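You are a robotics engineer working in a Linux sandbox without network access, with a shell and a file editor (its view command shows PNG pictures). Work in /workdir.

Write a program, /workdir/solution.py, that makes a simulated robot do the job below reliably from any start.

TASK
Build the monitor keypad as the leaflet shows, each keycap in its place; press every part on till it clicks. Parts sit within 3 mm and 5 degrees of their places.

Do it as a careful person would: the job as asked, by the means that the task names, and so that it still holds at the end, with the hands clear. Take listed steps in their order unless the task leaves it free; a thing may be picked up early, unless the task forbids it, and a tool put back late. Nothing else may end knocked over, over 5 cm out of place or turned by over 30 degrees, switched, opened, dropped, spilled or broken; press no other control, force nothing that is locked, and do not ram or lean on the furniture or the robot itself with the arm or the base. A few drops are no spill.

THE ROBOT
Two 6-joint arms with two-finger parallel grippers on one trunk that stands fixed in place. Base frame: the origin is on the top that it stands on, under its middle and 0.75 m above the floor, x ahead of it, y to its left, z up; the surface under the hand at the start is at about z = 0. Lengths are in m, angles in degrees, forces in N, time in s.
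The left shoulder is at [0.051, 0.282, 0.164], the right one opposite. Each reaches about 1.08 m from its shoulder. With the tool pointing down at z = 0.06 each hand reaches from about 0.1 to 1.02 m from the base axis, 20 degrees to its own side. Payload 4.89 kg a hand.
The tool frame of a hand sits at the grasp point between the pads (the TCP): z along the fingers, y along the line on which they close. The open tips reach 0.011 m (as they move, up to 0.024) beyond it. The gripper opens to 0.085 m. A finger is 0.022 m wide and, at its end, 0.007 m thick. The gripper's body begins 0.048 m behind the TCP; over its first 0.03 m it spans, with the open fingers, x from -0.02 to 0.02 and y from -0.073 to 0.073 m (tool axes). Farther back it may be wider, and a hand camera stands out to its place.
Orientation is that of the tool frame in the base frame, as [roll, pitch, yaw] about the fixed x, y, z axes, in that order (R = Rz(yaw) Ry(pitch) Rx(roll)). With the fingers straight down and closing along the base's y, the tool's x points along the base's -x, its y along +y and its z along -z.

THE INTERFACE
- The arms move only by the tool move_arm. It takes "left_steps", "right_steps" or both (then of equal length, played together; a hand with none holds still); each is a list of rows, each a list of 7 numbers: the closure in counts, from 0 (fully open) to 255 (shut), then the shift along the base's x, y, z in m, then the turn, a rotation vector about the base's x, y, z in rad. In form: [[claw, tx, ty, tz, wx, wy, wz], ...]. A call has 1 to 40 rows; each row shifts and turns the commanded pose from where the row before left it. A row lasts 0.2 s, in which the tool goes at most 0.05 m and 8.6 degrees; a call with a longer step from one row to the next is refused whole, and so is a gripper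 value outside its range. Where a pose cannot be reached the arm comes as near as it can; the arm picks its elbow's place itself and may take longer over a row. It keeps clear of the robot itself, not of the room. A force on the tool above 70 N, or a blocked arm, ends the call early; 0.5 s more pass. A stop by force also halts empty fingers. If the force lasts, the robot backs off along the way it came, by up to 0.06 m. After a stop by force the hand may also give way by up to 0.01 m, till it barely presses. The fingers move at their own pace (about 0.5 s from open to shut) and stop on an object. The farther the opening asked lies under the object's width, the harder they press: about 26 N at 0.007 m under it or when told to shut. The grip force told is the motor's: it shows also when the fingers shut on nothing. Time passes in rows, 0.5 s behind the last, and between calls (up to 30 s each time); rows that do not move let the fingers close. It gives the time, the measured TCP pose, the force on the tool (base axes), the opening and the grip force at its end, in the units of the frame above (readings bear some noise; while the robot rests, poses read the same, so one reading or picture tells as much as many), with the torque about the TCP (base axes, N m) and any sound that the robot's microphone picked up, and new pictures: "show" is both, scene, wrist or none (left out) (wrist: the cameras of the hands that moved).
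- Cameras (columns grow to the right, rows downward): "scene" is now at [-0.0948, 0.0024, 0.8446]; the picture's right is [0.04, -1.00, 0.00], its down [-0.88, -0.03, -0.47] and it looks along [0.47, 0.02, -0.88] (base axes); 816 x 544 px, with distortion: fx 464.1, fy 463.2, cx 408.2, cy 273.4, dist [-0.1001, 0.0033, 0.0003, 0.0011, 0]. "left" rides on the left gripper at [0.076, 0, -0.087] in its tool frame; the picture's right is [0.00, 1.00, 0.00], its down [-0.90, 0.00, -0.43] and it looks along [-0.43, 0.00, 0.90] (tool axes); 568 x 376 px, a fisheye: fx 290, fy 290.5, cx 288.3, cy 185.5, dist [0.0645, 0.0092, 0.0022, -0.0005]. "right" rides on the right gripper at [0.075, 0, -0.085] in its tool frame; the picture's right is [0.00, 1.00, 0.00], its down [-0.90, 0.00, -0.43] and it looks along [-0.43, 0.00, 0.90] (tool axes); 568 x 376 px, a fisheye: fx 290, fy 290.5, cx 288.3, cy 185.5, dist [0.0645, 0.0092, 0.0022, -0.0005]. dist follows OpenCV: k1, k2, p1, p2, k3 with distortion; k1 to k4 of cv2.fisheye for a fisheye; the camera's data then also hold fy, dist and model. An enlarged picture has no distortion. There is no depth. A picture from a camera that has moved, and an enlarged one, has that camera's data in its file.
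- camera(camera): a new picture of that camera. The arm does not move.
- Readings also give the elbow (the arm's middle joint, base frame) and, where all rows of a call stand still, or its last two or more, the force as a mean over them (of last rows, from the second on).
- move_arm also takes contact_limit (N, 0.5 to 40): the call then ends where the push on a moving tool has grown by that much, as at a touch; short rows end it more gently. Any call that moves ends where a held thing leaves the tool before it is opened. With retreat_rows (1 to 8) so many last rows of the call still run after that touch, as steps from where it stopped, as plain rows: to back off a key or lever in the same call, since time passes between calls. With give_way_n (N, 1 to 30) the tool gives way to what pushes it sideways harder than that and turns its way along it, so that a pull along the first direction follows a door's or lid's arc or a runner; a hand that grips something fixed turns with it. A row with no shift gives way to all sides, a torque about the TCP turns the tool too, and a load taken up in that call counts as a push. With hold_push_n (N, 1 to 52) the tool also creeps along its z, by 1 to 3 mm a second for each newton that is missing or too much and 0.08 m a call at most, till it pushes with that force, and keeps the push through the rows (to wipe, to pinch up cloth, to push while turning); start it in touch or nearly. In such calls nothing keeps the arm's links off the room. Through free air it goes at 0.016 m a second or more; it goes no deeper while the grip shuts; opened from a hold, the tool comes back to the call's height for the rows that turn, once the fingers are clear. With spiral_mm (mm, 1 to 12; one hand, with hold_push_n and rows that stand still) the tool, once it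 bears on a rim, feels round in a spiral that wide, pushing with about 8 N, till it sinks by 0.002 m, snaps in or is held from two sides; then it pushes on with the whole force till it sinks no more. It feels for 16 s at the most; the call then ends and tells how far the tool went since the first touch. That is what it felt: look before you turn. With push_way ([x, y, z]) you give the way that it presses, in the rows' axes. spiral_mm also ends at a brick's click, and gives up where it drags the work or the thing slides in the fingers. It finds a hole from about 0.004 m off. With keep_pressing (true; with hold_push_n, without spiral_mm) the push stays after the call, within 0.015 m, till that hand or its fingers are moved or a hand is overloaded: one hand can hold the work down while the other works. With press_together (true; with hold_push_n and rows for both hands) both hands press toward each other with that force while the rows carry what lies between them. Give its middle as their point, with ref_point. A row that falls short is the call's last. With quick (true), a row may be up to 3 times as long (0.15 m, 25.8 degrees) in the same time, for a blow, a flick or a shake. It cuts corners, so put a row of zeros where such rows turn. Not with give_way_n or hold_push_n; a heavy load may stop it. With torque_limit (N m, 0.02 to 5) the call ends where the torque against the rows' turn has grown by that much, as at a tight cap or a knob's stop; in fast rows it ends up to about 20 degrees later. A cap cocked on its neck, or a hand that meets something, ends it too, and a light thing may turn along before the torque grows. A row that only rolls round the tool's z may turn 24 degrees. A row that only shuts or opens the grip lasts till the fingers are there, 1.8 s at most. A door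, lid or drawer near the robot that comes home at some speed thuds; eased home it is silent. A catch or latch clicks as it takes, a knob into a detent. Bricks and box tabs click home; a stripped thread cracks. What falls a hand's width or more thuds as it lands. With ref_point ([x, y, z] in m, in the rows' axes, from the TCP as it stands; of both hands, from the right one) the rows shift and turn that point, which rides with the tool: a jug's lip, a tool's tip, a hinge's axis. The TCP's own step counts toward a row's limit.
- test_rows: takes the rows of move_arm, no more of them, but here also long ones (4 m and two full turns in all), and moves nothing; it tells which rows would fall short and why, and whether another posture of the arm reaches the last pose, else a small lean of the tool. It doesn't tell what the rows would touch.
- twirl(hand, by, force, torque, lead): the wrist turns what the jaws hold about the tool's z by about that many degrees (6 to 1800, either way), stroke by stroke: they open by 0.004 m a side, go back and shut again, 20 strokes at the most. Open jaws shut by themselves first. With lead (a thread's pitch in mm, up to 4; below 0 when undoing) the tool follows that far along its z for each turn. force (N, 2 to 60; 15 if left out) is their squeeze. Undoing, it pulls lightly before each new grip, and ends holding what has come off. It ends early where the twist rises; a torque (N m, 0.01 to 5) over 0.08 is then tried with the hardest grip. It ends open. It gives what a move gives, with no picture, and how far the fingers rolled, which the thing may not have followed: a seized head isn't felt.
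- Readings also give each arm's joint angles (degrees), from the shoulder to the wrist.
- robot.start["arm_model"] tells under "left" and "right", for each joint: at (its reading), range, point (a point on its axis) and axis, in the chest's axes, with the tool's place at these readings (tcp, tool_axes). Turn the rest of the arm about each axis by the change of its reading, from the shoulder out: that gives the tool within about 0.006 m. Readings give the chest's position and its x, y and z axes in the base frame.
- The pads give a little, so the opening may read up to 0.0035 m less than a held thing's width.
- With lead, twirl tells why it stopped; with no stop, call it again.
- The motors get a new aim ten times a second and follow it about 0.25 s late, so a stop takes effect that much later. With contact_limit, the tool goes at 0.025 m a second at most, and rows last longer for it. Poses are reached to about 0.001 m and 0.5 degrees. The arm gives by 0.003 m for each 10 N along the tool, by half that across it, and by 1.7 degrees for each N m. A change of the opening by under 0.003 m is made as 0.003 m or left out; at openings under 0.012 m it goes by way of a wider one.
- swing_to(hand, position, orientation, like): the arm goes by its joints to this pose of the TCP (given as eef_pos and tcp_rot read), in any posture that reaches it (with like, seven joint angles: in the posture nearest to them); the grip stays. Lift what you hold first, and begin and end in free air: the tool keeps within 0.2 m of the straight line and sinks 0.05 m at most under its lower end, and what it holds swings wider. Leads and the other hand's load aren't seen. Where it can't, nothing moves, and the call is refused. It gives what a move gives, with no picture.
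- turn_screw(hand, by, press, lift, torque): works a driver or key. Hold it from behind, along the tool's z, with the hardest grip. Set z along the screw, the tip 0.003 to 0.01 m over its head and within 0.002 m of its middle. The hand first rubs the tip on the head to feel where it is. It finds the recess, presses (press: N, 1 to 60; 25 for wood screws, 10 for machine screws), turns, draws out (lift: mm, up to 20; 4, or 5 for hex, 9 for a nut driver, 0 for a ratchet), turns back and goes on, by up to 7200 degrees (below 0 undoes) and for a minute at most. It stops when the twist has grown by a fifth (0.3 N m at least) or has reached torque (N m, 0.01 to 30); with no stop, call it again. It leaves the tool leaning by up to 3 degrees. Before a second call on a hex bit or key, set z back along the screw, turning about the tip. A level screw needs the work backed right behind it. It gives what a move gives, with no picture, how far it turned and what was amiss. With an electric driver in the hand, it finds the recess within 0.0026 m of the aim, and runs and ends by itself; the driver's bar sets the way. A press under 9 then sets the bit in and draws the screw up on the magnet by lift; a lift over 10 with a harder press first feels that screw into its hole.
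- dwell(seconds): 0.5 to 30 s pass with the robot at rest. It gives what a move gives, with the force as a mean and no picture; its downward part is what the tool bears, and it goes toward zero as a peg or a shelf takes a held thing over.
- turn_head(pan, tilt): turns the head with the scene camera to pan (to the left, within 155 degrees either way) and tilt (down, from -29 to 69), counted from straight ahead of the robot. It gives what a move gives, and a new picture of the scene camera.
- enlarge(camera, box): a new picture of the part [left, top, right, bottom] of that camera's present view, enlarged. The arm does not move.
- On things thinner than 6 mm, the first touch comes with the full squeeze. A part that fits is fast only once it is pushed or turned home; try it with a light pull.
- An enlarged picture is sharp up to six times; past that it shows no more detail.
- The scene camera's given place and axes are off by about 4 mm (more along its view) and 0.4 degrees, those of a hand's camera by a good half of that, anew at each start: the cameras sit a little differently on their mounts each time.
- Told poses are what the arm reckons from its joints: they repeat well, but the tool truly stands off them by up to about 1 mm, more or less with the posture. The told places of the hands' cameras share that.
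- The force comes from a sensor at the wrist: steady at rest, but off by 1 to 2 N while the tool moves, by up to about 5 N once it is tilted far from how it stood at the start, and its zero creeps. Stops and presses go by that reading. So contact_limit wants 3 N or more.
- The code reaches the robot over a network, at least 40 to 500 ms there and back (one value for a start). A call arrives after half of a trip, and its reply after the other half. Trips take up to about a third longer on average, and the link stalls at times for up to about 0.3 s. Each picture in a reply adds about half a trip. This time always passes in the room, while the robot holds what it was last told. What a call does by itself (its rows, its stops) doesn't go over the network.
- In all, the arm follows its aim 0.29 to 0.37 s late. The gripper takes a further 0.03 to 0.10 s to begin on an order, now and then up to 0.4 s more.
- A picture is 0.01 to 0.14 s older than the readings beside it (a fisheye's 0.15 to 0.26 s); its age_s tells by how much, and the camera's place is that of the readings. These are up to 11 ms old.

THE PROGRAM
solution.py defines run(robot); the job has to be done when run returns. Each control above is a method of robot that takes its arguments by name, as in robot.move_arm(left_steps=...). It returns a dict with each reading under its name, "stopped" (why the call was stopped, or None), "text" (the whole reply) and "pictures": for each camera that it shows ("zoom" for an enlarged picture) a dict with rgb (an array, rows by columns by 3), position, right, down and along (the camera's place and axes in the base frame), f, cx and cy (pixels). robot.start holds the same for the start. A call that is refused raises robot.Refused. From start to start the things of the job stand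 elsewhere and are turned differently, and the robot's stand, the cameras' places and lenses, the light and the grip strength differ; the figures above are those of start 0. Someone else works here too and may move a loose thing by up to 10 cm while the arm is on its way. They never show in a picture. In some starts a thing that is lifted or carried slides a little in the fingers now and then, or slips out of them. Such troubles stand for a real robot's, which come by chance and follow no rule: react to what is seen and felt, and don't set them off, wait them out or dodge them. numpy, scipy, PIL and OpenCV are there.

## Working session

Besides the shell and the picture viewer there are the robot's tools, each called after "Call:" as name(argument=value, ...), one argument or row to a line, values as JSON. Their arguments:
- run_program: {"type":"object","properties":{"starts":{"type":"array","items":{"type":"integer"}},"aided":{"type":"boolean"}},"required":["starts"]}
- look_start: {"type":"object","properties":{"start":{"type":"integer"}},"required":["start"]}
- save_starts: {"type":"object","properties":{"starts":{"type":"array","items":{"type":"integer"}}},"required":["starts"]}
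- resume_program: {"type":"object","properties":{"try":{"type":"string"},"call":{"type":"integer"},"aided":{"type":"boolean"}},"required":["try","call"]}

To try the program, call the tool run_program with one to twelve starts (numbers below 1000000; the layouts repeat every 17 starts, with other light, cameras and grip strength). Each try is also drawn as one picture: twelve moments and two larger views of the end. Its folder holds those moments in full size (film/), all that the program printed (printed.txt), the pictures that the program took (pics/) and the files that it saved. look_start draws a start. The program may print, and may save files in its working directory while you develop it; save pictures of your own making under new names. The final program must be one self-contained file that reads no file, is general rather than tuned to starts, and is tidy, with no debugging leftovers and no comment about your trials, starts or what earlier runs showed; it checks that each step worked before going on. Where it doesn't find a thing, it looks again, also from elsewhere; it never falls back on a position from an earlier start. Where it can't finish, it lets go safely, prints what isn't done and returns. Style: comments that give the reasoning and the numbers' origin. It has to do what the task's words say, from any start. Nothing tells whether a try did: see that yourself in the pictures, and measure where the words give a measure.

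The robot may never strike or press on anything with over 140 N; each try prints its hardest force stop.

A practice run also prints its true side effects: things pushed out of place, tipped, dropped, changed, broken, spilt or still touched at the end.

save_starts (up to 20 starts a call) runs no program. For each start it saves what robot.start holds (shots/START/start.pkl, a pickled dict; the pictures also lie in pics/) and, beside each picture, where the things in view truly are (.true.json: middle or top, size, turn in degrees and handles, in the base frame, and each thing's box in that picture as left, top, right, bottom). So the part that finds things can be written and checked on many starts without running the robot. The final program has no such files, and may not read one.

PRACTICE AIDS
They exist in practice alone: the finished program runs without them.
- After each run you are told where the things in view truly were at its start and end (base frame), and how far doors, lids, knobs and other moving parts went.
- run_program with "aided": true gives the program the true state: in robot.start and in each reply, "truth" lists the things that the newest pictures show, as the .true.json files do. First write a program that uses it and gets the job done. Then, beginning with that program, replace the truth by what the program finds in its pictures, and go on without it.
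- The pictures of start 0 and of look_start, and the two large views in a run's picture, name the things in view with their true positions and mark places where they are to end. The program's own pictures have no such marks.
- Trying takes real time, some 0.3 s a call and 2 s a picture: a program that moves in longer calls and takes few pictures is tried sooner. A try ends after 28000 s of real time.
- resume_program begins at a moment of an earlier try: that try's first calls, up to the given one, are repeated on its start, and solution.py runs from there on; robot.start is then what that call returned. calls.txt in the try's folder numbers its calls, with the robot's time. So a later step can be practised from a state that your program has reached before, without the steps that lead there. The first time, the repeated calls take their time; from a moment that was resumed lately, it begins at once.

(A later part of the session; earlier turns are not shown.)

```bash
cd /workdir; ls; ls runs | tail -20; wc -l src/*.py dev/*.py; cat src/60_job.py
```

```text
dev
pics
runs
shots
solution.py
src
start0
tools
019_start45
019_start47
020_start9
021_start9
022_start38
022_start40
022_start42
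022_start43
022_start45
022_start47
023_start1
023_start3
023_start42
023_start45
024_start22
024_start24
024_start27
024_start46
024_start48
024_start49
    10 src/00_head.py
    67 src/10_geom.py
    97 src/20_shapes.py
    80 src/25_kit.py
   111 src/30_view.py
    14 src/35_paint.py
   176 src/36_find.py
   119 src/37_survey.py
   148 src/40_arm.py
   166 src/50_room.py
   426 src/60_job.py
    42 dev/base.py
    35 dev/col.py
    28 dev/dims.py
    55 dev/dims2.py
    62 dev/dims3.py
    25 dev/e1.py
    29 dev/e10.py
    34 dev/e11.py
    18 dev/e12.py
    51 dev/e2.py
    16 dev/e3.py
    33 dev/e4.py
   105 dev/e5.py
    74 dev/e6.py
   110 dev/e7.py
    22 dev/e8.py
   102 dev/e9.py
    84 dev/hook.py
    16 dev/showlog.py
    18 dev/stress.py
    20 dev/t1.py
     9 dev/t2.py
    15 dev/t3.py
    26 dev/tfind.py
    20 dev/treg.py
    25 dev/tsurvey.py
    27 dev/vis.py
    54 dev/x0.py
    91 dev/x1.py
    14 dev/x2.py
    19 dev/x3.py
  2693 total


# ---------------------------------------------------------------- the job

LOOKING, CARRYING = 85.0, 60.0  # heights of the fingertips; the finished keypad is 43 mm high
UPRIGHT_IN_HAND = pointing_down(0)
SEEN = 0.06                     # the least merit of a part seen from close by; true ones have 0.12 to 0.45
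DEPTH_BIAS = 0.7                # parts of known height look this much higher, as their edges bloom
PRESS_LIMIT = 22.0              # N; the parts click at 12 to 16


class Setback(Exception):
    """Something that calls for another look and another attempt."""


class Job:
    def __init__(self, robot):
        self.robot, self.hands = robot, [Hand(robot, side) for side in ("left", "right")]
        self.room = None
        self.hand = None        # the hand that is out over the board; the other one is parked
        self.carried = None     # the part in it, with its pose in the hand's frame
        self.scene_error = np.zeros(3)
        self.stale = False      # whether something has moved since the last survey
        self.misses = []        # sightings that a closer look did not bear out
        self.blocked = []       # grips at which the fingers met something
        self.setbacks = 0       # failed attempts at the present step
        self.done = []

    # ------------------------------------------------------------ moving about

    def way(self, target, height):
        ends = [shifted(p, max(height - p[2, 3], 0) * Z) for p in (self.hand.pose, target)]
        return [ends[0], *map(self.room.back_from_leaflet, ends), ends[1], target]

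    def travel(self, target, height=LOOKING):
        if not self.hand.go(*self.way(target, height)):
            raise Setback("stopped on the way: " + self.hand.now["stopped"])
        if np.linalg.norm(self.hand.pose[:3, 3] - target[:3, 3]) > 4:
            raise Setback("the arm fell short")

    def use(self, hand):
        """Parks the hand that is out, unless it is this one."""
        if self.hand not in (None, hand):
            self.travel(self.hand.parking)
        self.hand = hand
        if hand is not None and hand.case is not None:
            self.room.case = hand.case

    # ------------------------------------------------------------ finding things

    def scene_views(self, pan=0):
        """Six enlarged pictures that together show the work top."""
        self.use(None)
        lens = self.robot.turn_head(pan=pan, tilt=62)["pictures"]["scene"]
        size, views = np.array(lens["rgb"].shape[1::-1]), []
        for point in itertools.product((480, 220), (290, 0, -290), (10,)):
            x, y, z = apply(inverse(camera_pose(lens)), point)
            flat = np.array([x, y]) / z
            pixel = lens["f"] * flat * (1 + lens["dist"][0] * flat @ flat) + [lens["cx"], lens["cy"]]
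            pixel = np.clip(pixel, size / 8, size * 7 / 8)
            zoom = self.robot.enlarge(camera="scene", box=[int(v) for v in (*(pixel - size / 8), *(pixel + size / 8))])
            picture = zoom["pictures"]["zoom"]
            views.append(View(picture, told=shifted(camera_pose(picture), -self.scene_error)))
        board = board_colour(np.vstack([view.rgb for view in views]))
        if board is None:
            raise Setback("the board is not in sight")
        for view in views:
            view.board = board
        return views

    def survey(self, views):
        self.room.heaps, self.room.loose = find_heaps(views), []
        self.room.note([part for view in views for part in self.room.sight(view)])
        self.stale = False

    def sweep(self, kind):
        """Looks over the top with the hands, also into the corners that the shoulders hide."""
        for hand in self.hands:
            self.use(hand)
            for x, y in ((330, 230), (330, 60)):
                above = pose(pointing_down(-90 * hand.sign), (x, y * hand.sign, 170))
                hand.claw = 0
                if hand.reaches(*self.way(above, LOOKING)):
                    self.travel(above)
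                    for dx, dy in itertools.product((-170, 0, 170), (-30, 90)):
                        self.room.note(self.room.sight(hand.look(above[:3, 3] + (dx, dy * hand.sign, -160), 230)))
            if self.best_sighting(kind)[0] > 0.15:
                return

    def best_sighting(self, kind):
        def trust(part):
            doubts = sum(miss.kind == kind and miss.near(part.middle, 15) for miss in self.misses)
            return part.merit * 0.3 ** (doubts + self.room.off_board(part.middle) / 100)

        return max([(0, None)] + [(trust(p), p) for p in self.room.loose if p.kind == kind], key=lambda t: t[0])

    def seek(self, kind):
        if self.stale or self.best_sighting(kind)[0] < 0.04:
            self.survey(self.scene_views())
        if self.best_sighting(kind)[0] < 0.04:
            self.sweep(kind)
        part = self.best_sighting(kind)[1]
        if part is None:
            raise Setback("it is nowhere in sight")
        return part

    def set_up(self, pan):
        """Finds the case and the parts, and brings each hand, its camera and the case into one frame."""
        views = self.scene_views(pan)
        score, rough = find_case(views)
        if score < 0.55:
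            raise Setback("the case is not in sight")
        self.room = Room(rough)
        for hand in self.hands[::-1]:
            self.use(hand)
            self.calibrate_hand()
        error = (rough[:3, 3] - self.room.case[:3, 3]) * (1, 1, 0)
        self.scene_error = self.scene_error + error
        for view in views:
            view.told = shifted(view.told, -error)
            view.set_mount(np.eye(4))
        self.survey(views)

    def calibrate_hand(self):
        hand, views = self.hand, []
        case, hand.mount, hand.claw = self.room.case, np.eye(4), SHUT * 2 // 3
        across = heading(case[:3, 0]) + 90
        across = hand.easy_yaw(case[:3, 3]) + wrap(across - hand.easy_yaw(case[:3, 3]), 180)
        for yaw in (across, across + 90 * hand.sign, across - 90 * hand.sign):
            rot = pointing_down(yaw)
            self.travel(pose(rot, case[:3, 3] + 51 * Z - 20 * rot[:, 0]), CARRYING)
            views.append(hand.look(case[:3, 3], 230))
            if len(views) == 1:
                seen, _ = align_plate(views[0], case, 24)
                middle = views[0].on_level(views[0].project(seen[:3, 3]), case[2, 3])
                case = pose(turn(Z, heading(seen[:3, 0])), middle)
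        hand.claw = SHUT
        self.travel(pose(rot, apply(case, (SLOT + 5, 0, 6))), CARRYING)
        case[2, 3] = hand.touch(case[2, 3] - 6)
        hand.go(shifted(hand.pose, 30 * Z))
        hand.mount, case, error = calibrate(views, case)
        if error > 0.35 or abs(case[2, 3] - PLATE) > 4:
            raise Setback("the case does not look as it should")
        hand.case = self.room.case = case
        hand.board = board_colour(views[0].rgb)

    # ------------------------------------------------------------ taking a part

    def lookouts(self, part):
        """Takes out a hand that can reach the part, and gives one or two poses to see it from.
        Close to a shoulder only a hand that leans in from the far side gets down."""
        side = part.middle[1] + (100 * self.hand.sign if self.hand else 0)
        for hand, lean in itertools.product(self.hands if side > 0 else self.hands[::-1], (0, 30, 45)):
            self.use(hand)
            found = []
            # After a setback it looks from other sides than before.
            for yaw in np.roll((0, -70, 70, -35, 35, -105, 105), -self.setbacks):
                rot = pointing_down(hand.easy_yaw(part.middle) + yaw) @ turn(Y, lean)
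                low = pose(rot, (*part.middle[:2], 10))
                above = shifted(low, (10 - LOOKING) / -rot[2, 2] * rot[:, 2])
                if self.room.crowding([Grip(above, 86)])[0] < ROOMY and hand.reaches(*self.way(above, LOOKING), low):
                    found.append(above)
                if len(found) == 2:
                    break
            if found:
                return found
        self.misses.append(part)
        raise Setback("it lies out of reach")

    def look_at(self, part):
        """Finds the part and its neighbours anew from close by."""
        views = []
        for above in self.lookouts(part):
            self.hand.claw = 0
            self.travel(above)
            views.append(self.hand.look(part.middle, 130))
        self.room.loose.remove(part)
        around = best_of([other for view in views for other in self.room.sight(view)])
        self.room.note(around)
        near = min([p.middle for p in around if p.kind == part.kind and p.merit > 0.1] or [part.middle],
                   key=lambda middle: np.linalg.norm(middle - part.middle))
        found = recognise(views, part.kind, near, 12, self.room.levels(near)[0])
        if found.merit < SEEN or any(p.fit > found.fit + 0.15 and p.kind != found.kind and p.near(found.middle, 10)
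                                     for p in around):
            self.misses.append(part)
            self.stale = True
            raise Setback("it is not where it was seen")
        found.place = self.room.settled(found, views)
        self.room.note([found])
        return found, views

    def first_in_reach(self, grips, part, most, height=LOOKING):
        """The best of the grips that the arm reaches, if its crowding is below `most`."""
        hand, costs = self.hand, []
        for grip, crowding in zip(grips, self.room.crowding(grips, part) if grips else ()):
            twisted = abs(wrap(split(grip.place[:3, :3], 0)[0] - hand.easy_yaw(part.middle)))
            tried = sum(np.allclose(grip.place, other, atol=4) and angle(grip.place[:3, 1], other[:3, 1]) < 10
                        for other in self.blocked)
            if crowding + tried < most and twisted < 160:
                costs.append((grip.cost + 2 * crowding + tried + (twisted / 250) ** 2, grip))
        too_far = []
        for _, grip in sorted(costs, key=lambda c: c[0]):
            if not any(np.allclose(grip.place[:3, :3], other, atol=0.1) for other in too_far):
                if hand.reaches(*self.way(grip.place, height)):
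                    return grip
                too_far.append(grip.place[:3, :3])
        return None

    def take(self, part, grip, views):
        hand, shape = self.hand, part.shape
        hand.claw = hand.counts(grip.opening)
        self.travel(shifted(grip.place, 25 * Z))
        view = hand.look(part.middle, 60)
        place, edges = fit_edges(views + [view], shape, part.place, (2.0, 1.4, 1.0, 0.6, 0.4),
                                 (part.place, [4, 4, 4, 6, 6, 6]))
        closer = Part(part.kind, place, Patch(view, shape, part.middle, 4, 2.0).agreement(place), edges)
        if closer.merit < 0.04:
            self.stale = True
            raise Setback("it has moved")
        closer.place = self.room.settled(closer, [view])
        spin = turn(Z, rotvec(closer.place[:3, :3] @ part.place[:3, :3].T)[2])
        target = pose(spin, closer.middle) @ shifted(grip.place, -part.middle)
        zero = hand.force[2]
        if not hand.go(shifted(target, 6 * Z), stride=3, contact_limit=4):
            self.blocked.append(grip.place)
            raise Setback("the fingers met something")
        hand.home_in(target, np.zeros(3), (4, 2, 0))
        hand.ease_off(zero + 2)
        hand.set_opening(0)
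        self.room.loose.remove(part)
        held = inverse(hand.pose) @ closer.place
        if hand.width < 8 or grip.lean is None and abs(hand.width - GRIPS[part.kind][0]) > 1.8:
            hand.set_opening(grip.opening)
            self.stale = True
            raise Setback("the fingers did not get it")
        self.carried = Part(part.kind, held if grip.lean is not None else pose(UPRIGHT_IN_HAND, held[:3, 3] * (1, 0, 1)))
        hand.go(shifted(hand.pose, 20 * Z), stride=15, settle=0)

    def set_down(self, lean=0):
        """Puts the carried part on an open place of the board."""
        hand, part = self.hand, self.carried
        opening, grips = 2 * np.ceil(hand.width / 2 + 4), []
        spot = self.room.free_spot(np.array([320, 130 * hand.sign, 0]))
        for yaw in hand.easy_yaw(spot) + np.arange(-150, 151, 30):
            rot = pointing_down(yaw) @ turn(Y, lean)
            points = np.vstack([apply(part.place, part.shape.corners), hand_points(opening)]) @ rot.T
            at = np.r_[(spot - rot @ part.middle)[:2], spot[2] - points[:, 2].min()]
            grips.append(Grip(pose(rot, at), opening))
        grip = self.first_in_reach(grips, Part(part.kind, pose(at=spot)), 1.0, CARRYING)
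        if grip is None:
            raise Setback("there is no place to set it down")
        self.travel(shifted(grip.place, 9 * Z), CARRYING)
        zero = hand.force[2]
        hand.feel_down(1.5, grip.place[2, 3] + 0.3)
        hand.ease_off(zero)
        self.release(opening)
        self.room.note([Part(part.kind, pose(at=spot))])

    def release(self, opening):
        self.hand.set_opening(opening)
        self.carried = None
        self.hand.go(shifted(self.hand.pose, 18 * Z), stride=10)

    def fetch(self, step):
        """Takes a part so that it can be mounted, first moving it into the open or upright if need be."""
        for _ in range(5):
            part, views = self.look_at(self.seek(step.kind))
            grip = (self.first_in_reach(list(mounting_grips(part, step.offset)), part, ROOMY)
                    or self.first_in_reach(list(shifting_grips(part)), part, 1.5))
            if grip is None:
                raise Setback("no grip on it is in reach")
            self.take(part, grip, views)
            if grip.lean is None:
                return
            self.set_down(grip.lean)
        raise Setback("it does not come to stand upright")

    # ------------------------------------------------------------ mounting it

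    def look_in_hand(self):
        """Finds how the part sits between the pads: it may have rolled as they shut, or slid since."""
        hand, part, fits = self.hand, self.carried, []
        if hand.width < 8:
            raise Setback("it slipped out of the fingers")
        view = hand.look(apply(hand.pose, part.middle), 52)
        for slides, pitches in (((0, -1.5, 1.5), (0,)), ((-3, 0, 3, 5, 7), (-12, 0, 12))):
            for slide, pitch, roll in itertools.product(slides, pitches, (0, -8, 8)):
                guess = (hand.pose @ pose(at=part.middle) @ twist([0, 0, slide, roll, pitch, 0])
                         @ shifted(part.place, -part.middle))
                fits.append(fit_edges([view], part.shape, guess, (1.6, 1.0, 0.6, 0.5), (guess, [2, 2, 1.5, 5, 5, 5])))
            place, edges = max(fits, key=lambda f: f[1])
            if edges > 0.55:
                break
        # Depth is what a picture tells worst, so the known height in the hand stands, unless the
        # picture disagrees by more than its error.
        known, middle = apply(hand.pose, part.middle)[2], apply(place, part.shape.middle)
        if abs(middle[2] - DEPTH_BIAS - known) > 1.8:
            known = middle[2] - DEPTH_BIAS
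        place = shifted(place, view.on_level(view.project(middle), known) - middle)
        place, _ = fit_edges([view], part.shape, place, (0.6, 0.5), (place, [2, 2, 0.02, 5, 5, 5]))
        part.place = inverse(hand.pose) @ place
        roll, pitch, _ = rotvec(part.place[:3, :3] @ UPRIGHT_IN_HAND.T)
        if edges < 0.4 or abs(roll) > 13 or abs(pitch) > 15:
            raise Setback("it sits badly in the fingers")
        # A pitch of a few degrees is within the picture's error, and the part rights itself from it.
        return pose(twist([0, 0, 0, roll, pitch - np.clip(pitch, -3, 3), 0])[:3, :3] @ UPRIGHT_IN_HAND, part.place[:3, 3])

    def look_at_case(self, end):
        """The case has a millimetre of play in its nest, so its screws are found anew each time."""
        hand = self.hand
        view = hand.look(apply(hand.case, (75 * end, 0, 0)), 70)
        case, edges = fit_edges([view], SCREWS, hand.case, (2.5, 1.6, 1.0, 0.6, 0.4, 0.4),
                                (hand.case, [3, 3, 0.2, 0.05, 0.05, 0.5]))
        if edges > 0.6:
            hand.case = self.room.case = case

    def push_in(self, step):
        """Brings the carried part into its place and pushes. A keycap is only set on its stem."""
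        hand = self.hand
        self.travel(hand.case @ shifted(step.seat, (step.travel + 10) * Z) @ inverse(self.carried.place), CARRYING)
        # Where a rim stops it, the picture's error is the likely cause: mostly along the pads.
        for aside in ((0, 0), (0.7, 0), (-0.7, 0), (0, 0.6), (0, -0.6)):
            held = self.look_in_hand()
            self.look_at_case(step.end)
            home = hand.case @ step.seat @ pose(at=(*aside, 0)) @ inverse(held)
            mouth = shifted(home, step.travel * Z)
            hand.go(shifted(mouth, 8 * Z))
            zero, clicks = hand.force[2], hand.clicks
            hand.home_in(mouth, held[:3, 3], (6, 4, 2))
            hand.feel_down(4 if step.on else PRESS_LIMIT, home[2, 3] - 2, zero)
            if step.on and hand.clicks == clicks:
                hand.feel_down(8, home[2, 3] + 2.8, zero)
            entered = hand.clicks > clicks or hand.pose[2, 3] - home[2, 3] < (3.5 if step.on else 2.0)
            hand.ease_off(zero)
            if entered:
                self.release(hand.width + 6)
                return
            hand.go(shifted(mouth, 10 * Z), stride=5)
        raise Setback("it does not go in")

    def tap_home(self, step):
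        """Clicks a part home with the shut fingertips. A switch gives way to about the same force
        as a keycap needs, and would sink under a slow push; a short stroke clicks the cap first."""
        hand = self.hand
        top = hand.case @ pose(step.seat[:3, :3] @ UPRIGHT_IN_HAND, (step.x + abs(step.offset), 0, step.top))
        hand.set_opening(0)
        hand.go(shifted(top, 7 * Z))
        clicks, height = hand.clicks, hand.touch(top[2, 3] - 5)
        for stroke in (13, 14, 16) if step.on else (10, 11, 12, 13, 15):
            if hand.clicks > clicks or height < top[2, 3] - 4:
                break
            hand.play([hand.row(-stroke * Z), hand.row((stroke + 2) * Z)], 2)
            height = hand.touch(top[2, 3] - 5)
        hand.go(shifted(top, 12 * Z), stride=10)
        hand.set_opening(30)
        return height - top[2, 3]

    def inspect(self, step):
        """The part at its place as the picture shows it."""
        hand, shape = self.hand, SHAPES[step.kind]
        seat = hand.case @ step.seat
        view = hand.look(apply(seat, shape.middle), 60)
        place, edges = max((fit_edges([view], shape, guess, (1.6, 1.0, 0.6, 0.5), (guess, [0.7, 0.7, 3, 4, 4, 3]))
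                            for guess in (shifted(seat, rise * Z) for rise in (0, -2, 2, 4))), key=lambda f: f[1])
        return Part(step.kind, place, Patch(view, shape, apply(seat, shape.middle), 6, 2.0).agreement(place), edges)

    def mount(self, step):
        self.fetch(step)
        clicks = self.hand.clicks
        self.push_in(step)
        if self.hand.clicks == clicks:
            self.tap_home(step)
        part = self.inspect(step)
        if self.hand.clicks == clicks or part.merit < SEEN:
            self.stale = True
            raise Setback("it did not click into its place")
        self.room.mounted.append(step)
        off = inverse(self.hand.case @ step.seat) @ part.place
        # A part that has clicked is left alone, as it does not come out again.
        if np.linalg.norm(off[:3, 3]) > 3 or part.tilt > 5:
            print(f"{step}: it has clicked, but sits {np.linalg.norm(off[:3, 3]):.1f} mm and {part.tilt:.0f} degrees off")
        else:
            self.done.append(step)

    def recover(self):
        """Ends a failed attempt with nothing in the hand."""
        if self.carried and self.hand.width > 8:
            try:
                self.set_down()
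            except (Setback, self.robot.Refused):
                self.hand.go(shifted(self.hand.pose, -80 * Z), stride=3, contact_limit=3)
                self.release(self.hand.width + 8)
                self.stale = True
        elif self.hand:
            self.carried, self.stale = None, self.stale or self.carried is not None
            self.hand.go(shifted(self.hand.pose, 25 * Z), stride=15, settle=0)

    def attempt(self, name, action, arguments):
        """Tries the action with one argument after the other till it works."""
        for self.setbacks, argument in enumerate(arguments):
            try:
                action(argument)
                return True
            except (Setback, self.robot.Refused) as setback:
                print(f"{name}: {setback}")
                self.recover()
        return False

    def build(self):
        for hand in self.hands:
            hand.go(shifted(hand.pose, (PARKED - hand.pose[2, 3]) * Z), hand.parking)
        if not self.attempt("case", self.set_up, (0, 8, -8)):
            return
        for step in STEPS:
            if step.on is None or step.on in self.room.mounted:
                self.attempt(step, self.mount, [step] * 8)


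def run(robot):
    job = Job(robot)
    try:
        job.build()
    finally:
        job.attempt("parking", job.use, [None] * 2)
    left = [str(step) for step in STEPS if step not in job.done]
    print("Not done: " + ", ".join(left) if left else "The keypad is built.")
```

```bash
cd /workdir; cat src/00_head.py src/10_geom.py src/25_kit.py src/40_arm.py
```

```text
import functools
import itertools

import cv2
import numpy as np
from scipy import ndimage
from scipy.optimize import least_squares
from scipy.spatial import ConvexHull
from scipy.spatial.transform import Rotation


# ---------------------------------------------------------------- poses (4 x 4, mm and degrees)

X, Y, Z = np.eye(3)


def pose(rot=None, at=(0, 0, 0)):
    out = np.eye(4)
    out[:3, :3] = np.eye(3) if rot is None else rot
    out[:3, 3] = at
    return out


def turn(axis, degrees):
    return Rotation.from_rotvec(unit(axis) * np.radians(degrees)).as_matrix()


def unit(v):
    v = np.asarray(v, float)
    return v / (np.linalg.norm(v, axis=-1, keepdims=True) + 1e-12)


def inverse(t):
    return pose(t[:3, :3].T, -t[:3, :3].T @ t[:3, 3])


def apply(t, points):
    return np.asarray(points, float) @ t[:3, :3].T + t[:3, 3]


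def shifted(t, by):
    return pose(t[:3, :3], t[:3, 3] + by)


def twist(d):
    """The pose for a shift d[:3] and a rotation vector d[3:] in degrees."""
    return pose(Rotation.from_rotvec(d[3:], degrees=True).as_matrix(), d[:3])


def rotvec(rot):
    return Rotation.from_matrix(rot).as_rotvec(degrees=True)


def angle(a, b):
    return np.degrees(np.arccos(np.clip(unit(a) @ unit(b), -1, 1)))


def swing(a, b):
    """The smallest rotation that takes direction a to direction b."""
    axis = np.cross(a, b)
    if np.linalg.norm(axis) < 1e-9:
        axis = np.cross(a, X if abs(unit(a)[0]) < 0.9 else Y)
    return turn(axis, angle(a, b))


def heading(v):
    return np.degrees(np.arctan2(v[1], v[0]))


def wrap(degrees, period=360.0):
    return (degrees + period / 2) % period - period / 2


def pointing_down(yaw):
    """Fingers straight down; at yaw 0 they close along y with the camera toward the robot."""
    return turn(Z, yaw) @ np.diag([-1.0, 1.0, -1.0])


# ---------------------------------------------------------------- the kit, measured with the hand cameras


def mark(colour, z, outline, underside=False):
    return Solid(colour, (z, outline), underside=underside)


def keycap(colour, *symbol):
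    shell = Solid(colour, (0, rectangle(18)), (3.7, rectangle(18)), (9.6, rectangle(14.2)))
    socket = mark("dim " + colour, -0.02, rectangle(5.9), underside=True)
    return Shape([shell, socket] + [mark(ink, 9.7, outline) for ink, outline in symbol], symmetry=4)


SHAPES = {
    "switch": Shape([Solid("white", (0, rectangle(13)), (0.5, rectangle(14)), (5.5, rectangle(14))),
                     Solid("black", (5.5, rectangle(15.6)), (9.6, rectangle(15.6)), (12.1, rectangle(12.4))),
                     mark("orange", 12.2, rectangle(7)),
                     box("orange", (4, 1.25, 3.7), (0, 0, 12.3)),
                     box("orange", (1.25, 4, 3.7), (0, 0, 12.3))], symmetry=4),
    "display": Shape([box("gold", (9.7, 2.3, 5.5)), box("navy", (35.6, 15.6, 8.6), (0, 0, 5.7)),
                      mark("black", 14.6, rectangle(30, 11))], symmetry=2),
    "knob": Shape([Solid("black", (0, circle(20.1)), (11, circle(20.1)), (15.3, circle(19.4))),
                   mark("silver", 15.7, circle(16.2))], symmetry=24),
    "yellow": keycap("yellow", ("black", circle(3.5, sides=12)),
                     *[("dim yellow", rectangle(1.7, 0.8, (3.7, 0)) @ turn(Z, a)[:2, :2]) for a in range(0, 360, 45)]),
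    "blue": keycap("blue", ("white", rectangle(8.2)), ("blue", rectangle(5.8))),
    "green": keycap("green", *[("white", rectangle(3, at=(x, y))) for x in (-2, 2) for y in (-2, 2)]),
    "red": keycap("red", ("white", circle(8.2, sides=16)), ("red", circle(5.8, sides=16))),
}
CAPS = ("yellow", "blue", "green", "red")


# The case's frame lies in the middle of its top plate, with x toward the knob's shaft.
PLATE = 25.0                # the plate's height over the table
BOARD_TOP = -18.0
WELLS = [-22 + 19.1 * k for k in range(4)]
SLOT, SHAFT = -56.0, 63.0
SCREWS = Shape([mark("dark", 0.1, circle(4, (x, y), 16)) for x in (-75, 75) for y in (-17, 17)])
HOLES = [rectangle(16.1, at=(x, 0)) for x in WELLS] + [rectangle(12, 4.4, (SLOT, 0))]
TABLE = box("grey", (4000, 4000, 30), (0, 0, -PLATE - 30))
BOARD = box("board", (640, 320, 7), (0, 0, -PLATE))
CASE = box("grey", (160, 44, 18), (0, 0, BOARD_TOP))
NEST = [box("grey", (128, 69.5, 12.5), (0, 0, BOARD_TOP)), box("grey", (185.5, 31, 12.5), (0, 0, BOARD_TOP))]
HOLDERS = [box("pink", (28, 28, 8), (x, y, BOARD_TOP)) for x in (-175, -235) for y in (0, 60)]
HOLDERS.append(box("pink", (24, 16, 8), (-205, -80, BOARD_TOP)))
# The leaflet stands just behind the board and leans back.
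LEAFLET = Solid("paper", (-PLATE, rectangle(430, 150, (0, 245))), (245, rectangle(430, 15, (0, 312))))
# Cartons stand in a row beside the leaflet, and the bench has walls at its ends and behind them.
SURROUNDINGS = [box("card", (1200, 200, 60), (0, 350, -PLATE)), box("wall", (1200, 400, 900), (0, 570, -PLATE))]
SURROUNDINGS += [box("wall", (400, 1200, 900), (x, 0, -PLATE)) for x in (-790, 790)]

# For each part: its width between the pads, the height of the middle of the faces that the pads
# take, and the height of the fingertips, which must end above the plate when the part is home.
GRIPS = {"switch": (15.6, 7.5, 6.5), "display": (15.6, 10.0, 7.8), "knob": (20.0, 6.0, 3.0),
         **{cap: (18.0, 1.85, 0.5) for cap in CAPS}}


class Step:
    """One part to mount. Its foot meets the case or the switch at height `mouth` and is home at
    `home`. The hand's camera hangs over the nearer end of the case, to see the screws there, and
    the pads, which are wider than a key, stand off toward the keys that are still to come."""

    def __init__(self, kind, x, mouth, home, on=None):
        self.kind, self.x, self.travel, self.on = kind, x, mouth - home, on
        self.end = -1 if x < 0 else 1
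        self.seat = pose(turn(Z, 90 + 90 * self.end), (x, 0, home))
        self.offset = 2 * self.end if x in WELLS else 0
        self.top = home + SHAPES[kind].corners[:, 2].max()

    def __str__(self):
        name = self.kind + " keycap" * (self.kind in CAPS)
        return name + (f" at key {WELLS.index(self.x) + 1}" if self.x in WELLS else "")


# The leaflet's order, with the keys counted from the display.
SWITCH_STEPS = [Step("switch", x, 0, -5.5) for x in WELLS]
STEPS = (SWITCH_STEPS + [Step("display", SLOT, 0, -5.5)]
         + [Step(cap, s.x, 10.5, 6.7, on=s) for cap, s in zip(CAPS, SWITCH_STEPS)]
         + [Step("knob", SHAFT, 12, 1.9)])


# ---------------------------------------------------------------- the arms

TIP = 24.0          # the fingertips lie this far beyond the TCP at openings up to 35 mm
FULL_OPENING = 85.2
SHUT = 255
PARKED = 336.0      # over the leaflet's top, and out of the scene camera's way
STIFFNESS = 2.6     # N for each millimetre that the aim lies inside something rigid


def split(rot, centre):
    """An orientation as its yaw, within half a turn of `centre`, and its lean from straight down."""
    lean = swing(-Z, rot[:, 2])
    return centre + wrap(heading(-(lean.T @ rot)[:, 0]) - centre), rotvec(lean)


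def tcp(place):
    return apply(place, -TIP * Z)


class Hand:
    """One arm. Its poses are those of the point between the fingertips."""

    def __init__(self, robot, side):
        self.robot, self.side, self.now = robot, side, robot.start
        self.sign = 1 if side == "left" else -1
        self.shoulder = np.array([51.0, 282.0 * self.sign, 164.0])
        self.lens = robot.start["pictures"][side]
        self.camera = inverse(self.pose) @ camera_pose(self.lens)
        self.mount, self.claw, self.clicks = np.eye(4), 0, 0
        self.case = self.board = None
        self.parking = pose(pointing_down(0), (450, 360 * self.sign, PARKED))

    @property
    def pose(self):
        rot = Rotation.from_euler("xyz", self.now[self.side + "_tcp_rot"], degrees=True).as_matrix()
        return pose(rot, 1000 * np.array(self.now[self.side + "_eef_pos"]) + TIP * rot[:, 2])

    @property
    def width(self):
        return 1000 * self.now[self.side + "_grip_width"]

    @property
    def force(self):
        return np.array(self.now[self.side + "_wrist_force"])

    def easy_yaw(self, point):
        """The yaw at which the last joint is in the middle of its range, at that point."""
        return heading(point - self.shoulder)

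    def row(self, shift=(0, 0, 0), rotation=(0, 0, 0)):
        return [self.claw] + [float(v) for v in (*np.divide(shift, 1000), *np.radians(rotation))]

    def rows(self, targets, stride=45.0, sweep=8.0):
        """Rows along straight lines through the targets. The yaw never goes the way round that
        would run the last joint into its stop."""
        here, rows = self.pose, []
        for target in targets:
            shift = tcp(target) - tcp(here)
            target = shifted(target, np.round(shift) - shift)
            ends = [np.r_[t[:3, 3], np.hstack(split(t[:3, :3], self.easy_yaw(t[:3, 3])))] for t in (here, target)]
            way = ends[1] - ends[0]
            count = int(1 + max(np.linalg.norm(way[:3]) / stride, np.linalg.norm(way[3:]) / sweep))
            for share in np.arange(1, count + 1) / count:
                at = ends[0] + share * way
                there = pose(twist(np.r_[0, 0, 0, at[4:]])[:3, :3] @ pointing_down(at[3]), at[:3])
                shift = tcp(there) - tcp(here)
                rows.append(self.row(shift, rotvec(there[:3, :3] @ here[:3, :3].T)))
                here = there
        return rows

    def reaches(self, *targets):
        reply = self.robot.test_rows(**{self.side + "_steps": self.rows(targets, 150, 30)[:40]})
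        return "every row is in reach" in reply["text"]

    def play(self, rows, settle=0, **options):
        """Plays the rows and `settle` still ones; tells whether they ran to their end."""
        rows = rows + [self.row()] * settle
        for first in range(0, len(rows), 40):
            self.now = self.robot.move_arm(**{self.side + "_steps": rows[first:first + 40]}, **options)
            self.clicks += "snap" in (self.now.get("heard") or "")
            if self.now["stopped"]:
                return False
        return True

    def go(self, *targets, stride=45.0, settle=2, **options):
        return self.play(self.rows(targets, stride), settle, **options)

    def step(self, shift, rotation=(0, 0, 0)):
        return self.play([self.row(shift, rotation)], 2)

    def feel_down(self, force, lowest, zero=None):
        """Goes down a millimetre at a time till it meets that force or a click, or would pass the
        lowest height. Gives the force met."""
        zero, clicks = self.force[2] if zero is None else zero, self.clicks
        while self.force[2] - zero < force and self.clicks == clicks and self.pose[2, 3] > lowest:
            if not self.step(-Z):
                break
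        return self.force[2] - zero

    def ease_off(self, zero):
        """Takes back the part of the aim that only went into bending the arm."""
        for _ in range(3):
            if self.force[2] - zero > 2:
                self.step(np.ceil((self.force[2] - zero - 1) / STIFFNESS) * Z)

    def touch(self, lowest):
        """Feels for the surface below, and ends resting on it without force. Gives its height."""
        zero = self.force[2]
        self.feel_down(2, lowest)
        height = self.pose[2, 3]
        self.ease_off(zero)
        return height

    def home_in(self, target, point, heights):
        """Comes down over the target through the given heights. The motors' aim moves on a grid of
        1 mm, so a lean of a degree or so about the TCP does the rest for that point of the hand."""
        lever = target[:3, :3] @ (point + TIP * Z)
        for count, height in enumerate(heights):
            wanted = tcp(target) + height * Z - tcp(self.pose)
            shift = np.round(wanted)
            if count and np.abs(wanted[:2]).max() < 0.75:
                shift[:2] = 0
            rot = swing(lever, lever + (wanted - shift) * [1, 1, 0]) @ target[:3, :3]
            self.step(shift, rotvec(rot @ self.pose[:3, :3].T))

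    @staticmethod
    def counts(width):
        return round(SHUT * (1 - width / FULL_OPENING))

    def set_opening(self, width):
        self.claw = self.counts(width)
        self.play([], 1)

    def look(self, point, span):
        """An enlarged picture that shows about `span` mm around the point."""
        x, y, z = apply(inverse(self.pose @ self.camera), point)
        off_axis = np.arctan2(np.hypot(x, y), z)
        bent = off_axis * (1 + sum(k * off_axis ** (2 * i + 2) for i, k in enumerate(self.lens["dist"])))
        pixel = self.lens["f"] * bent * unit([x, y]) + [self.lens["cx"], self.lens["cy"]]
        size = np.array(self.lens["rgb"].shape[1::-1])
        half = self.lens["f"] * np.arctan2(span / 2, np.linalg.norm([x, y, z])) * size / size[0]
        pixel = np.clip(pixel, half, size - half)
        reply = self.robot.enlarge(camera=self.side, box=[int(v) for v in (*(pixel - half), *(pixel + half))])
        view = View(reply["pictures"]["zoom"], self.mount, self.pose @ self.camera)
        view.board = self.board
        return view
```

```bash
cd /workdir; cat src/50_room.py; cat dev/hook.py
```

```text
# ---------------------------------------------------------------- keeping clear, and choosing grips

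# A hand may lean about its closing line from 25 degrees with the camera low to 45 with it high.
LEANS = (-25, -12, 0, 15, 30, 45)
ROOMY = 0.6  # the crowding at a quarter of the wanted gap


@functools.lru_cache
def hand_points(opening):
    """Points on the fingers, their links, the body, the camera and the wrist, in the frame of the fingertips."""
    points = []
    for height in (0, 3, 6, 9, 13, 17, 24, 32, 42, 60, 80):
        half = np.interp(height, (6, 20, 42), (11, 13, 20))
        back = np.interp(height, (3, 6, 42), (7.5, 14, 48))
        points += [(x, side * (opening / 2 + y), -height) for side in (-1, 1)
                   for x in np.linspace(-half, half, 7) for y in np.linspace(0, back, 3)]
    points += [(x, y, -height) for height in (100, 150) for x in (-40, 0, 40) for y in (-60, 0, 60)]
    points += [(x, y, -height) for height in (100, 145) for x in (60, 100) for y in (-25, 25)]
    points += [(x, y, -height) for height in (210, 270, 330) for x, y in circle(125, sides=8)]
    return np.array(points)


class Room:
    """Where the fixed things stand, and where the parts were last seen."""

    def __init__(self, case):
        self.case, self.heaps, self.loose, self.mounted = case, [], [], []

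    def levels(self, point, reach=0.0):
        """The heights of the surfaces under a point or within reach of it, the highest first."""
        x, y, _ = apply(inverse(self.case), point)
        tops = [s.levels[1] for s in [TABLE, BOARD, CASE] + NEST + HOLDERS
                if s.distance(np.array([x, y, np.mean(s.levels)])) < reach]
        return self.case[2, 3] + np.array(sorted(tops, reverse=True))

    def fixed_parts(self):
        return [Part(step.kind, self.case @ step.seat) for step in self.mounted]

    def settled(self, part, views):
        """The part's pose, given that it rests on something, and mostly upright. That is surer
        than the depth and tilt that a picture gives."""
        shape, rot = part.shape, part.place[:3, :3]
        upright = part.tilt < 7
        if upright:
            rot = swing(rot[:, 2], Z) @ rot
        below = ((shape.corners - shape.middle) @ rot[2]).min()
        heights = self.levels(part.middle, 12) - below
        height = heights[np.abs(heights - part.middle[2]).argmin()]
        if abs(height - part.middle[2]) > 4:
            height = part.middle[2]
        middle = np.mean([view.on_level(view.project(part.middle), height) for view in views], axis=0)
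        place = pose(rot, middle - rot @ shape.middle)
        if upright:
            place, _ = fit_edges(views, shape, place, prior=(place, [5, 5, 0.05, 0.02, 0.02, 5]))
        return place

    def obstacles(self, but=None):
        """Rows of: body, pose, the gap wanted, and its weight. Board and table are sunk by most
        of that gap, as the tips go down nearly to them; the cloth gives way."""
        found = [(s, self.case, 4, 1) for s in [CASE, box("steel", (9, 9, 12), (SHAFT, 0, 0))] + NEST + HOLDERS]
        found += [(floor, shifted(self.case, -3.5 * Z), 4, 1) for floor in (BOARD, TABLE)]
        found += [(s, self.case, 16, 1) for s in [LEAFLET] + SURROUNDINGS]
        found += [(heap, pose(), 20, 0.15) for heap in self.heaps]
        return found + [(p.shape, p.place, 4, 1) for p in self.loose + self.fixed_parts() if p is not but]

    def crowding(self, grips, but=None):
        """For each grip, 0 where all wanted gaps are kept and 1 or more at a touch.
        Nothing overhangs, so the way straight down to a free pose is free as well."""
        points = np.array([apply(grip.place, hand_points(grip.opening)) for grip in grips])
        total = np.zeros(len(grips))
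        for body, place, gap, weight in self.obstacles(but):
            local = apply(inverse(place), points)
            close = ((local > body.corners.min(0) - gap) & (local < body.corners.max(0) + gap)).all(-1)
            distance = np.full(close.shape, float(gap))
            distance[close] = np.minimum(body.distance(local[close]), gap)
            total += weight * (1 - distance.min(1) / gap) ** 2
        return total

    def free_spot(self, wish):
        """An open place on the board, near the wished one."""
        spots = apply(self.case, [(x, y, BOARD_TOP + 5) for x in range(-280, 281, 10) for y in range(-120, 81, 10)])
        gaps = np.min([body.distance(apply(inverse(place), spots))
                       for body, place, *_ in self.obstacles() if body not in (BOARD, TABLE)], axis=0)
        return spots[np.argmax(np.minimum(gaps, 45) - 0.08 * np.linalg.norm(spots - wish, axis=1))] - 5 * Z

    def off_board(self, point):
        x, y, _ = apply(inverse(self.case), point)
        return max(BOARD.distance(np.array([x, y, np.mean(BOARD.levels)])), 0)

    def back_from_leaflet(self, place):
        """The pose, drawn back to where the camera can swing round without meeting the leaflet."""
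        beyond = apply(inverse(self.case), place[:3, 3])[1] - 100
        return shifted(place, -max(beyond, 0) * self.case[:3, 1])

    def sight(self, view):
        """The parts that a view shows, but for the leaflet's drawings and those that are mounted.
        Only a keycap is told surely enough to be believed on top of a mounted part."""
        back, found = inverse(self.case), []
        for kind, point in colour_spots(view, PLATE + BOARD_TOP + 7):
            if point[0] < 80 or LEAFLET.hides(apply(back, [point]), apply(back, view.eye))[0]:
                continue
            level = self.levels(point)[0]
            point = view.on_level(view.project(point), level + 7)
            found.append(recognise([view], kind, point, 8, level, 2, 1.2, 20))
        fixed = self.fixed_parts()
        return [p for p in best_of(found) if not any(
            f.near(p.middle, 12) and (f.kind == p.kind or p.kind not in CAPS or p.merit < 0.15) for f in fixed)]

    def note(self, parts):
        """Takes in fresh sightings in place of the older ones of the same things."""
        self.loose = best_of(parts) + [old for old in self.loose if not any(
            new.near(old.middle, 20 if new.kind == old.kind else 10) for new in parts)]


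class Grip:
    """A pose of the fingertips, the opening to come down with, and the lean to set down with."""

    def __init__(self, place, opening, cost=0.0, lean=None):
        self.place, self.opening, self.cost, self.lean = place, opening, cost, lean


def mounting_grips(part, offset):
    """Square grips from above on a part that stands upright, `offset` along the pads from its middle."""
    if part.tilt > 1:
        return
    width, _, tips = GRIPS[part.kind]
    count = min(part.shape.symmetry, 12)
    for k in range(count):
        rot = part.place[:3, :3] @ pointing_down(360 * k / count)
        yield Grip(pose(rot, part.place[:3, 3] + tips * Z + offset * rot[:, 0]), max(width + 4, 22))


def shifting_grips(part):
    """Grips for moving a part that is hemmed in or has fallen over. Changing the lean between
    taking and setting down turns it toward upright; from 25 degrees it drops onto its foot.
    A turn that leaves it low is preferred, since from on end it would fall back."""
    up, corners = part.place[:3, 2], apply(part.place, part.shape.corners)
    centre = apply(part.place, GRIPS[part.kind][1] * Z)
    faces = [np.cross(up, Z) + 1e-6 * X] if part.kind == "knob" else [part.place[:3, 0], part.place[:3, 1]]
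    yaws = [heading(f) + quarter for f in faces for quarter in (-90, 90)]
    yaws += list(range(0, 360, 15)) if part.tilt < 30 else []
    for yaw, lean, offset in itertools.product(yaws, LEANS, (0, -4, 4, -7, 7, -10, 10)):
        rot = pointing_down(yaw) @ turn(Y, lean)
        line = rot[:, 1]
        askew = min(min(angle(f, line), angle(f, -line)) for f in faces)
        askew *= part.kind != "knob" or part.tilt > 30
        tilt = np.degrees(np.arctan2(np.cross(up, Z) @ line, up[2]))
        wanted = tilt if part.kind == "display" else tilt - np.clip(tilt, -10, 10)
        last_lean = np.clip(lean + wanted, LEANS[0], LEANS[-1]) if abs(tilt) > 3 else lean
        spin = turn(line, last_lean - lean)
        # The tips go as far past the middle of the gripped faces as the floor allows, both times.
        depth = 4.0
        for now, body in ((rot, corners - centre), (spin @ rot, (corners - centre) @ spin.T)):
            room = -body[:, 2].min() - 0.6 + offset * now[2, 0] - 11 * abs(now[2, 0])
            depth = min(depth, room / -now[2, 2])
        if depth < -0.7:
            continue
        span = (corners - centre) @ line
        left_over = angle(spin @ up, Z)
        cost = (max(left_over - (0 if part.kind == "display" else 15), 0) / 40 + askew / 30
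                + (abs(lean) + abs(last_lean)) / 200 + abs(offset) / 30 - depth / 20
                + np.ptp(corners @ spin[2]) / 30)
        at = centre + offset * rot[:, 0] + depth * rot[:, 2] + line * (span.min() + span.max()) / 2
        yield Grip(pose(rot, at), 2 * np.ceil(np.ptp(span) / 2 + 2.5), cost, last_lean)


# ---- development only
import pickle, time as _time, traceback
np.set_printoptions(precision=1, suppress=True, linewidth=200)
LOG=[]; OUT=[]; _print=print
def log(*a): OUT.append(' '.join(str(x) for x in a))
def print(*a): log('!!',*a); _print(*a)
def keep(tag,v,items=()):
    LOG.append((tag,dict(rgb=cv2.imencode('.jpg',v.rgb.astype(np.uint8),[cv2.IMWRITE_JPEG_QUALITY,96,cv2.IMWRITE_JPEG_SAMPLING_FACTOR,cv2.IMWRITE_JPEG_SAMPLING_FACTOR_444])[1],told=v.told,pose=v.pose,f=v.f,c=v.centre,board=getattr(v,'board',None)),items))
def hook(cls,name,after=None,before=None):
    f=getattr(cls,name)
    def g(self,*a,**k):
        if before: before(self,*a,**k)
        r=f(self,*a,**k)
        if after: after(self,r,*a,**k)
        return r
    setattr(cls,name,g)
S={'calls':0,'trace':None}
def _look(h,v,*a): S['view']=v; keep('look',v,[])
hook(Hand,'look',_look)
def _play(h,r,*a,**k):
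    S['calls']+=1
    if h.now['stopped']: log('   STOP',h.now['stopped'],h.pose[:3,3],h.force,'w %.1f'%h.width)
    if h.now.get('heard') and h.now['heard']!='snap': log('   HEARD',h.now['heard'])
    if S['trace'] is not None: S['trace'].append((h.pose[2,3],h.force[2],h.now.get('heard'),h.force@h.pose[:3,:3]))
hook(Hand,'play',_play)
def tag(t,items): LOG[-1]=(t,LOG[-1][1],items)
def pd(p): return '%s %s tilt %.0f fit %.2f merit %.2f'%(p.kind,p.middle,angle(p.place[:3,2],Z),p.fit,p.merit)
def _sv(j,r,views):
    for v in views: keep('tile',v,[])
    log('survey t=%.0f'%j.hands[0].now['time_s'],' '.join('%s(%.0f,%.0f)%.2f'%(p.kind[:2],*p.middle[:2],p.merit) for p in j.room.loose),'heaps',len(j.room.heaps))
hook(Job,'survey',_sv)
_cal=calibrate
def calibrate(v,c):
    r=_cal(v,c); log('calib',r[0][:3,3],rotvec(r[0][:3,:3]),r[1][:3,3],'%.1f err %.2f'%(heading(r[1][:3,0]),r[2])); return r
hook(Job,'mount',before=lambda j,s: log('==',s,'picture',len(LOG)))
def _la(j,r,p): tag('wide',[(r[0].kind,r[0].place)]); log('  ',j.hand.side,'sees',pd(r[0]),'off',r[0].middle[:2]-p.middle[:2])
hook(Job,'look_at',_la)
_settled=Room.settled
def settled(room,part,view):
    r=_settled(room,part,view); S['settle']=(part.fit,part.merit,apply(r,part.shape.middle)-part.middle,angle(part.place[:3,2],Z)); tag('close',[(part.kind,r)]); return r
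Room.settled=settled
def _tk0(j,p,g,v):
    if g.lean is not None: log('   shifting grip: yaw %.0f lean %.0f -> %.0f cost %.2f crowd %.2f open %d'%(split(g.place[:3,:3],0)[0],np.degrees(np.arcsin(g.place[2,0])),g.lean,g.cost,j.room.crowding([g],p)[0],g.opening))
    S['crowd']=j.room.crowding([g],p)[0]
hook(Job,'take',lambda j,r,p,g,v: log('   took w %.1f crowd %.2f held'%(j.hand.width,S['crowd']),j.carried.place[:3,3],'close fit %.2f %.2f settle %s tilt %.1f'%S['settle']),_tk0)
hook(Job,'set_down',lambda j,r,*a: log('   set down at',j.hand.pose[:3,3]))
_fe=fit_edges
def fit_edges(*a,**k):
    r=_fe(*a,**k); S['best']=max(S.get('best',0),r[1]); return r
_lih=Job.look_in_hand
def look_in_hand(j):
    S['best']=0; before=j.carried.place[:3,3].copy()
    try: return _lih(j)
    finally:
        p=j.carried
        if j.hand.width>8: tag('hand',[(p.kind,j.hand.pose@p.place)])
        log('   in hand d',p.place[:3,3]-before,'rot',rotvec(p.place[:3,:3]@UPRIGHT_IN_HAND.T),'edges %.2f w %.1f'%(S['best'],j.hand.width))
Job.look_in_hand=look_in_hand
def tr(ref): 
    t=S['trace']; S['trace']=None; l0=t[1][3] if len(t)>1 else 0; return ' '.join('%.1f:%.0f%s'%(z-ref,f,'*' if h else '')+('(%.0f,%.0f)'%tuple((l-l0)[:2]) if np.abs((l-l0)[:2]).max()>1.5 else '') for z,f,h,l in t if f>1.5 or h)
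def _pi0(j,s): S['trace']=[]
def _pi1(j,r,s): log('   push',tr(j.hand.case[2,3]+s.seat[2,3]+S['heldz']))
hook(Job,'look_at_case',lambda j,r,e: S.update(heldz=j.carried.place[2,3]))
_pin=Job.push_in
def _push_in(j,s):
    _pi0(j,s)
    try: return _pin(j,s)
    finally:
        if 'heldz' in S: _pi1(j,None,s)
        S['trace']=None
Job.push_in=_push_in
hook(Job,'tap_home',lambda j,r,s: log('   tap -> %.1f'%r,tr(j.hand.case[2,3]+s.top)),_pi0)
def _in(j,p,s):
    tag('after',[(p.kind,p.place)]); d=inverse(j.hand.case@s.seat)@p.place; log('   inspect',d[:3,3],rotvec(d[:3,:3]),'fit %.2f merit %.2f'%(p.fit,p.merit))
hook(Job,'inspect',_in)
_run=run
def run(robot):
    t0=_time.process_time()
    try: _run(robot)
    finally:
        _print('cpu %.0f s'%(_time.process_time()-t0))
        pickle.dump(LOG,open('log.pkl','wb')); open('log.txt','w').write('\n'.join(OUT)+'\n')
```

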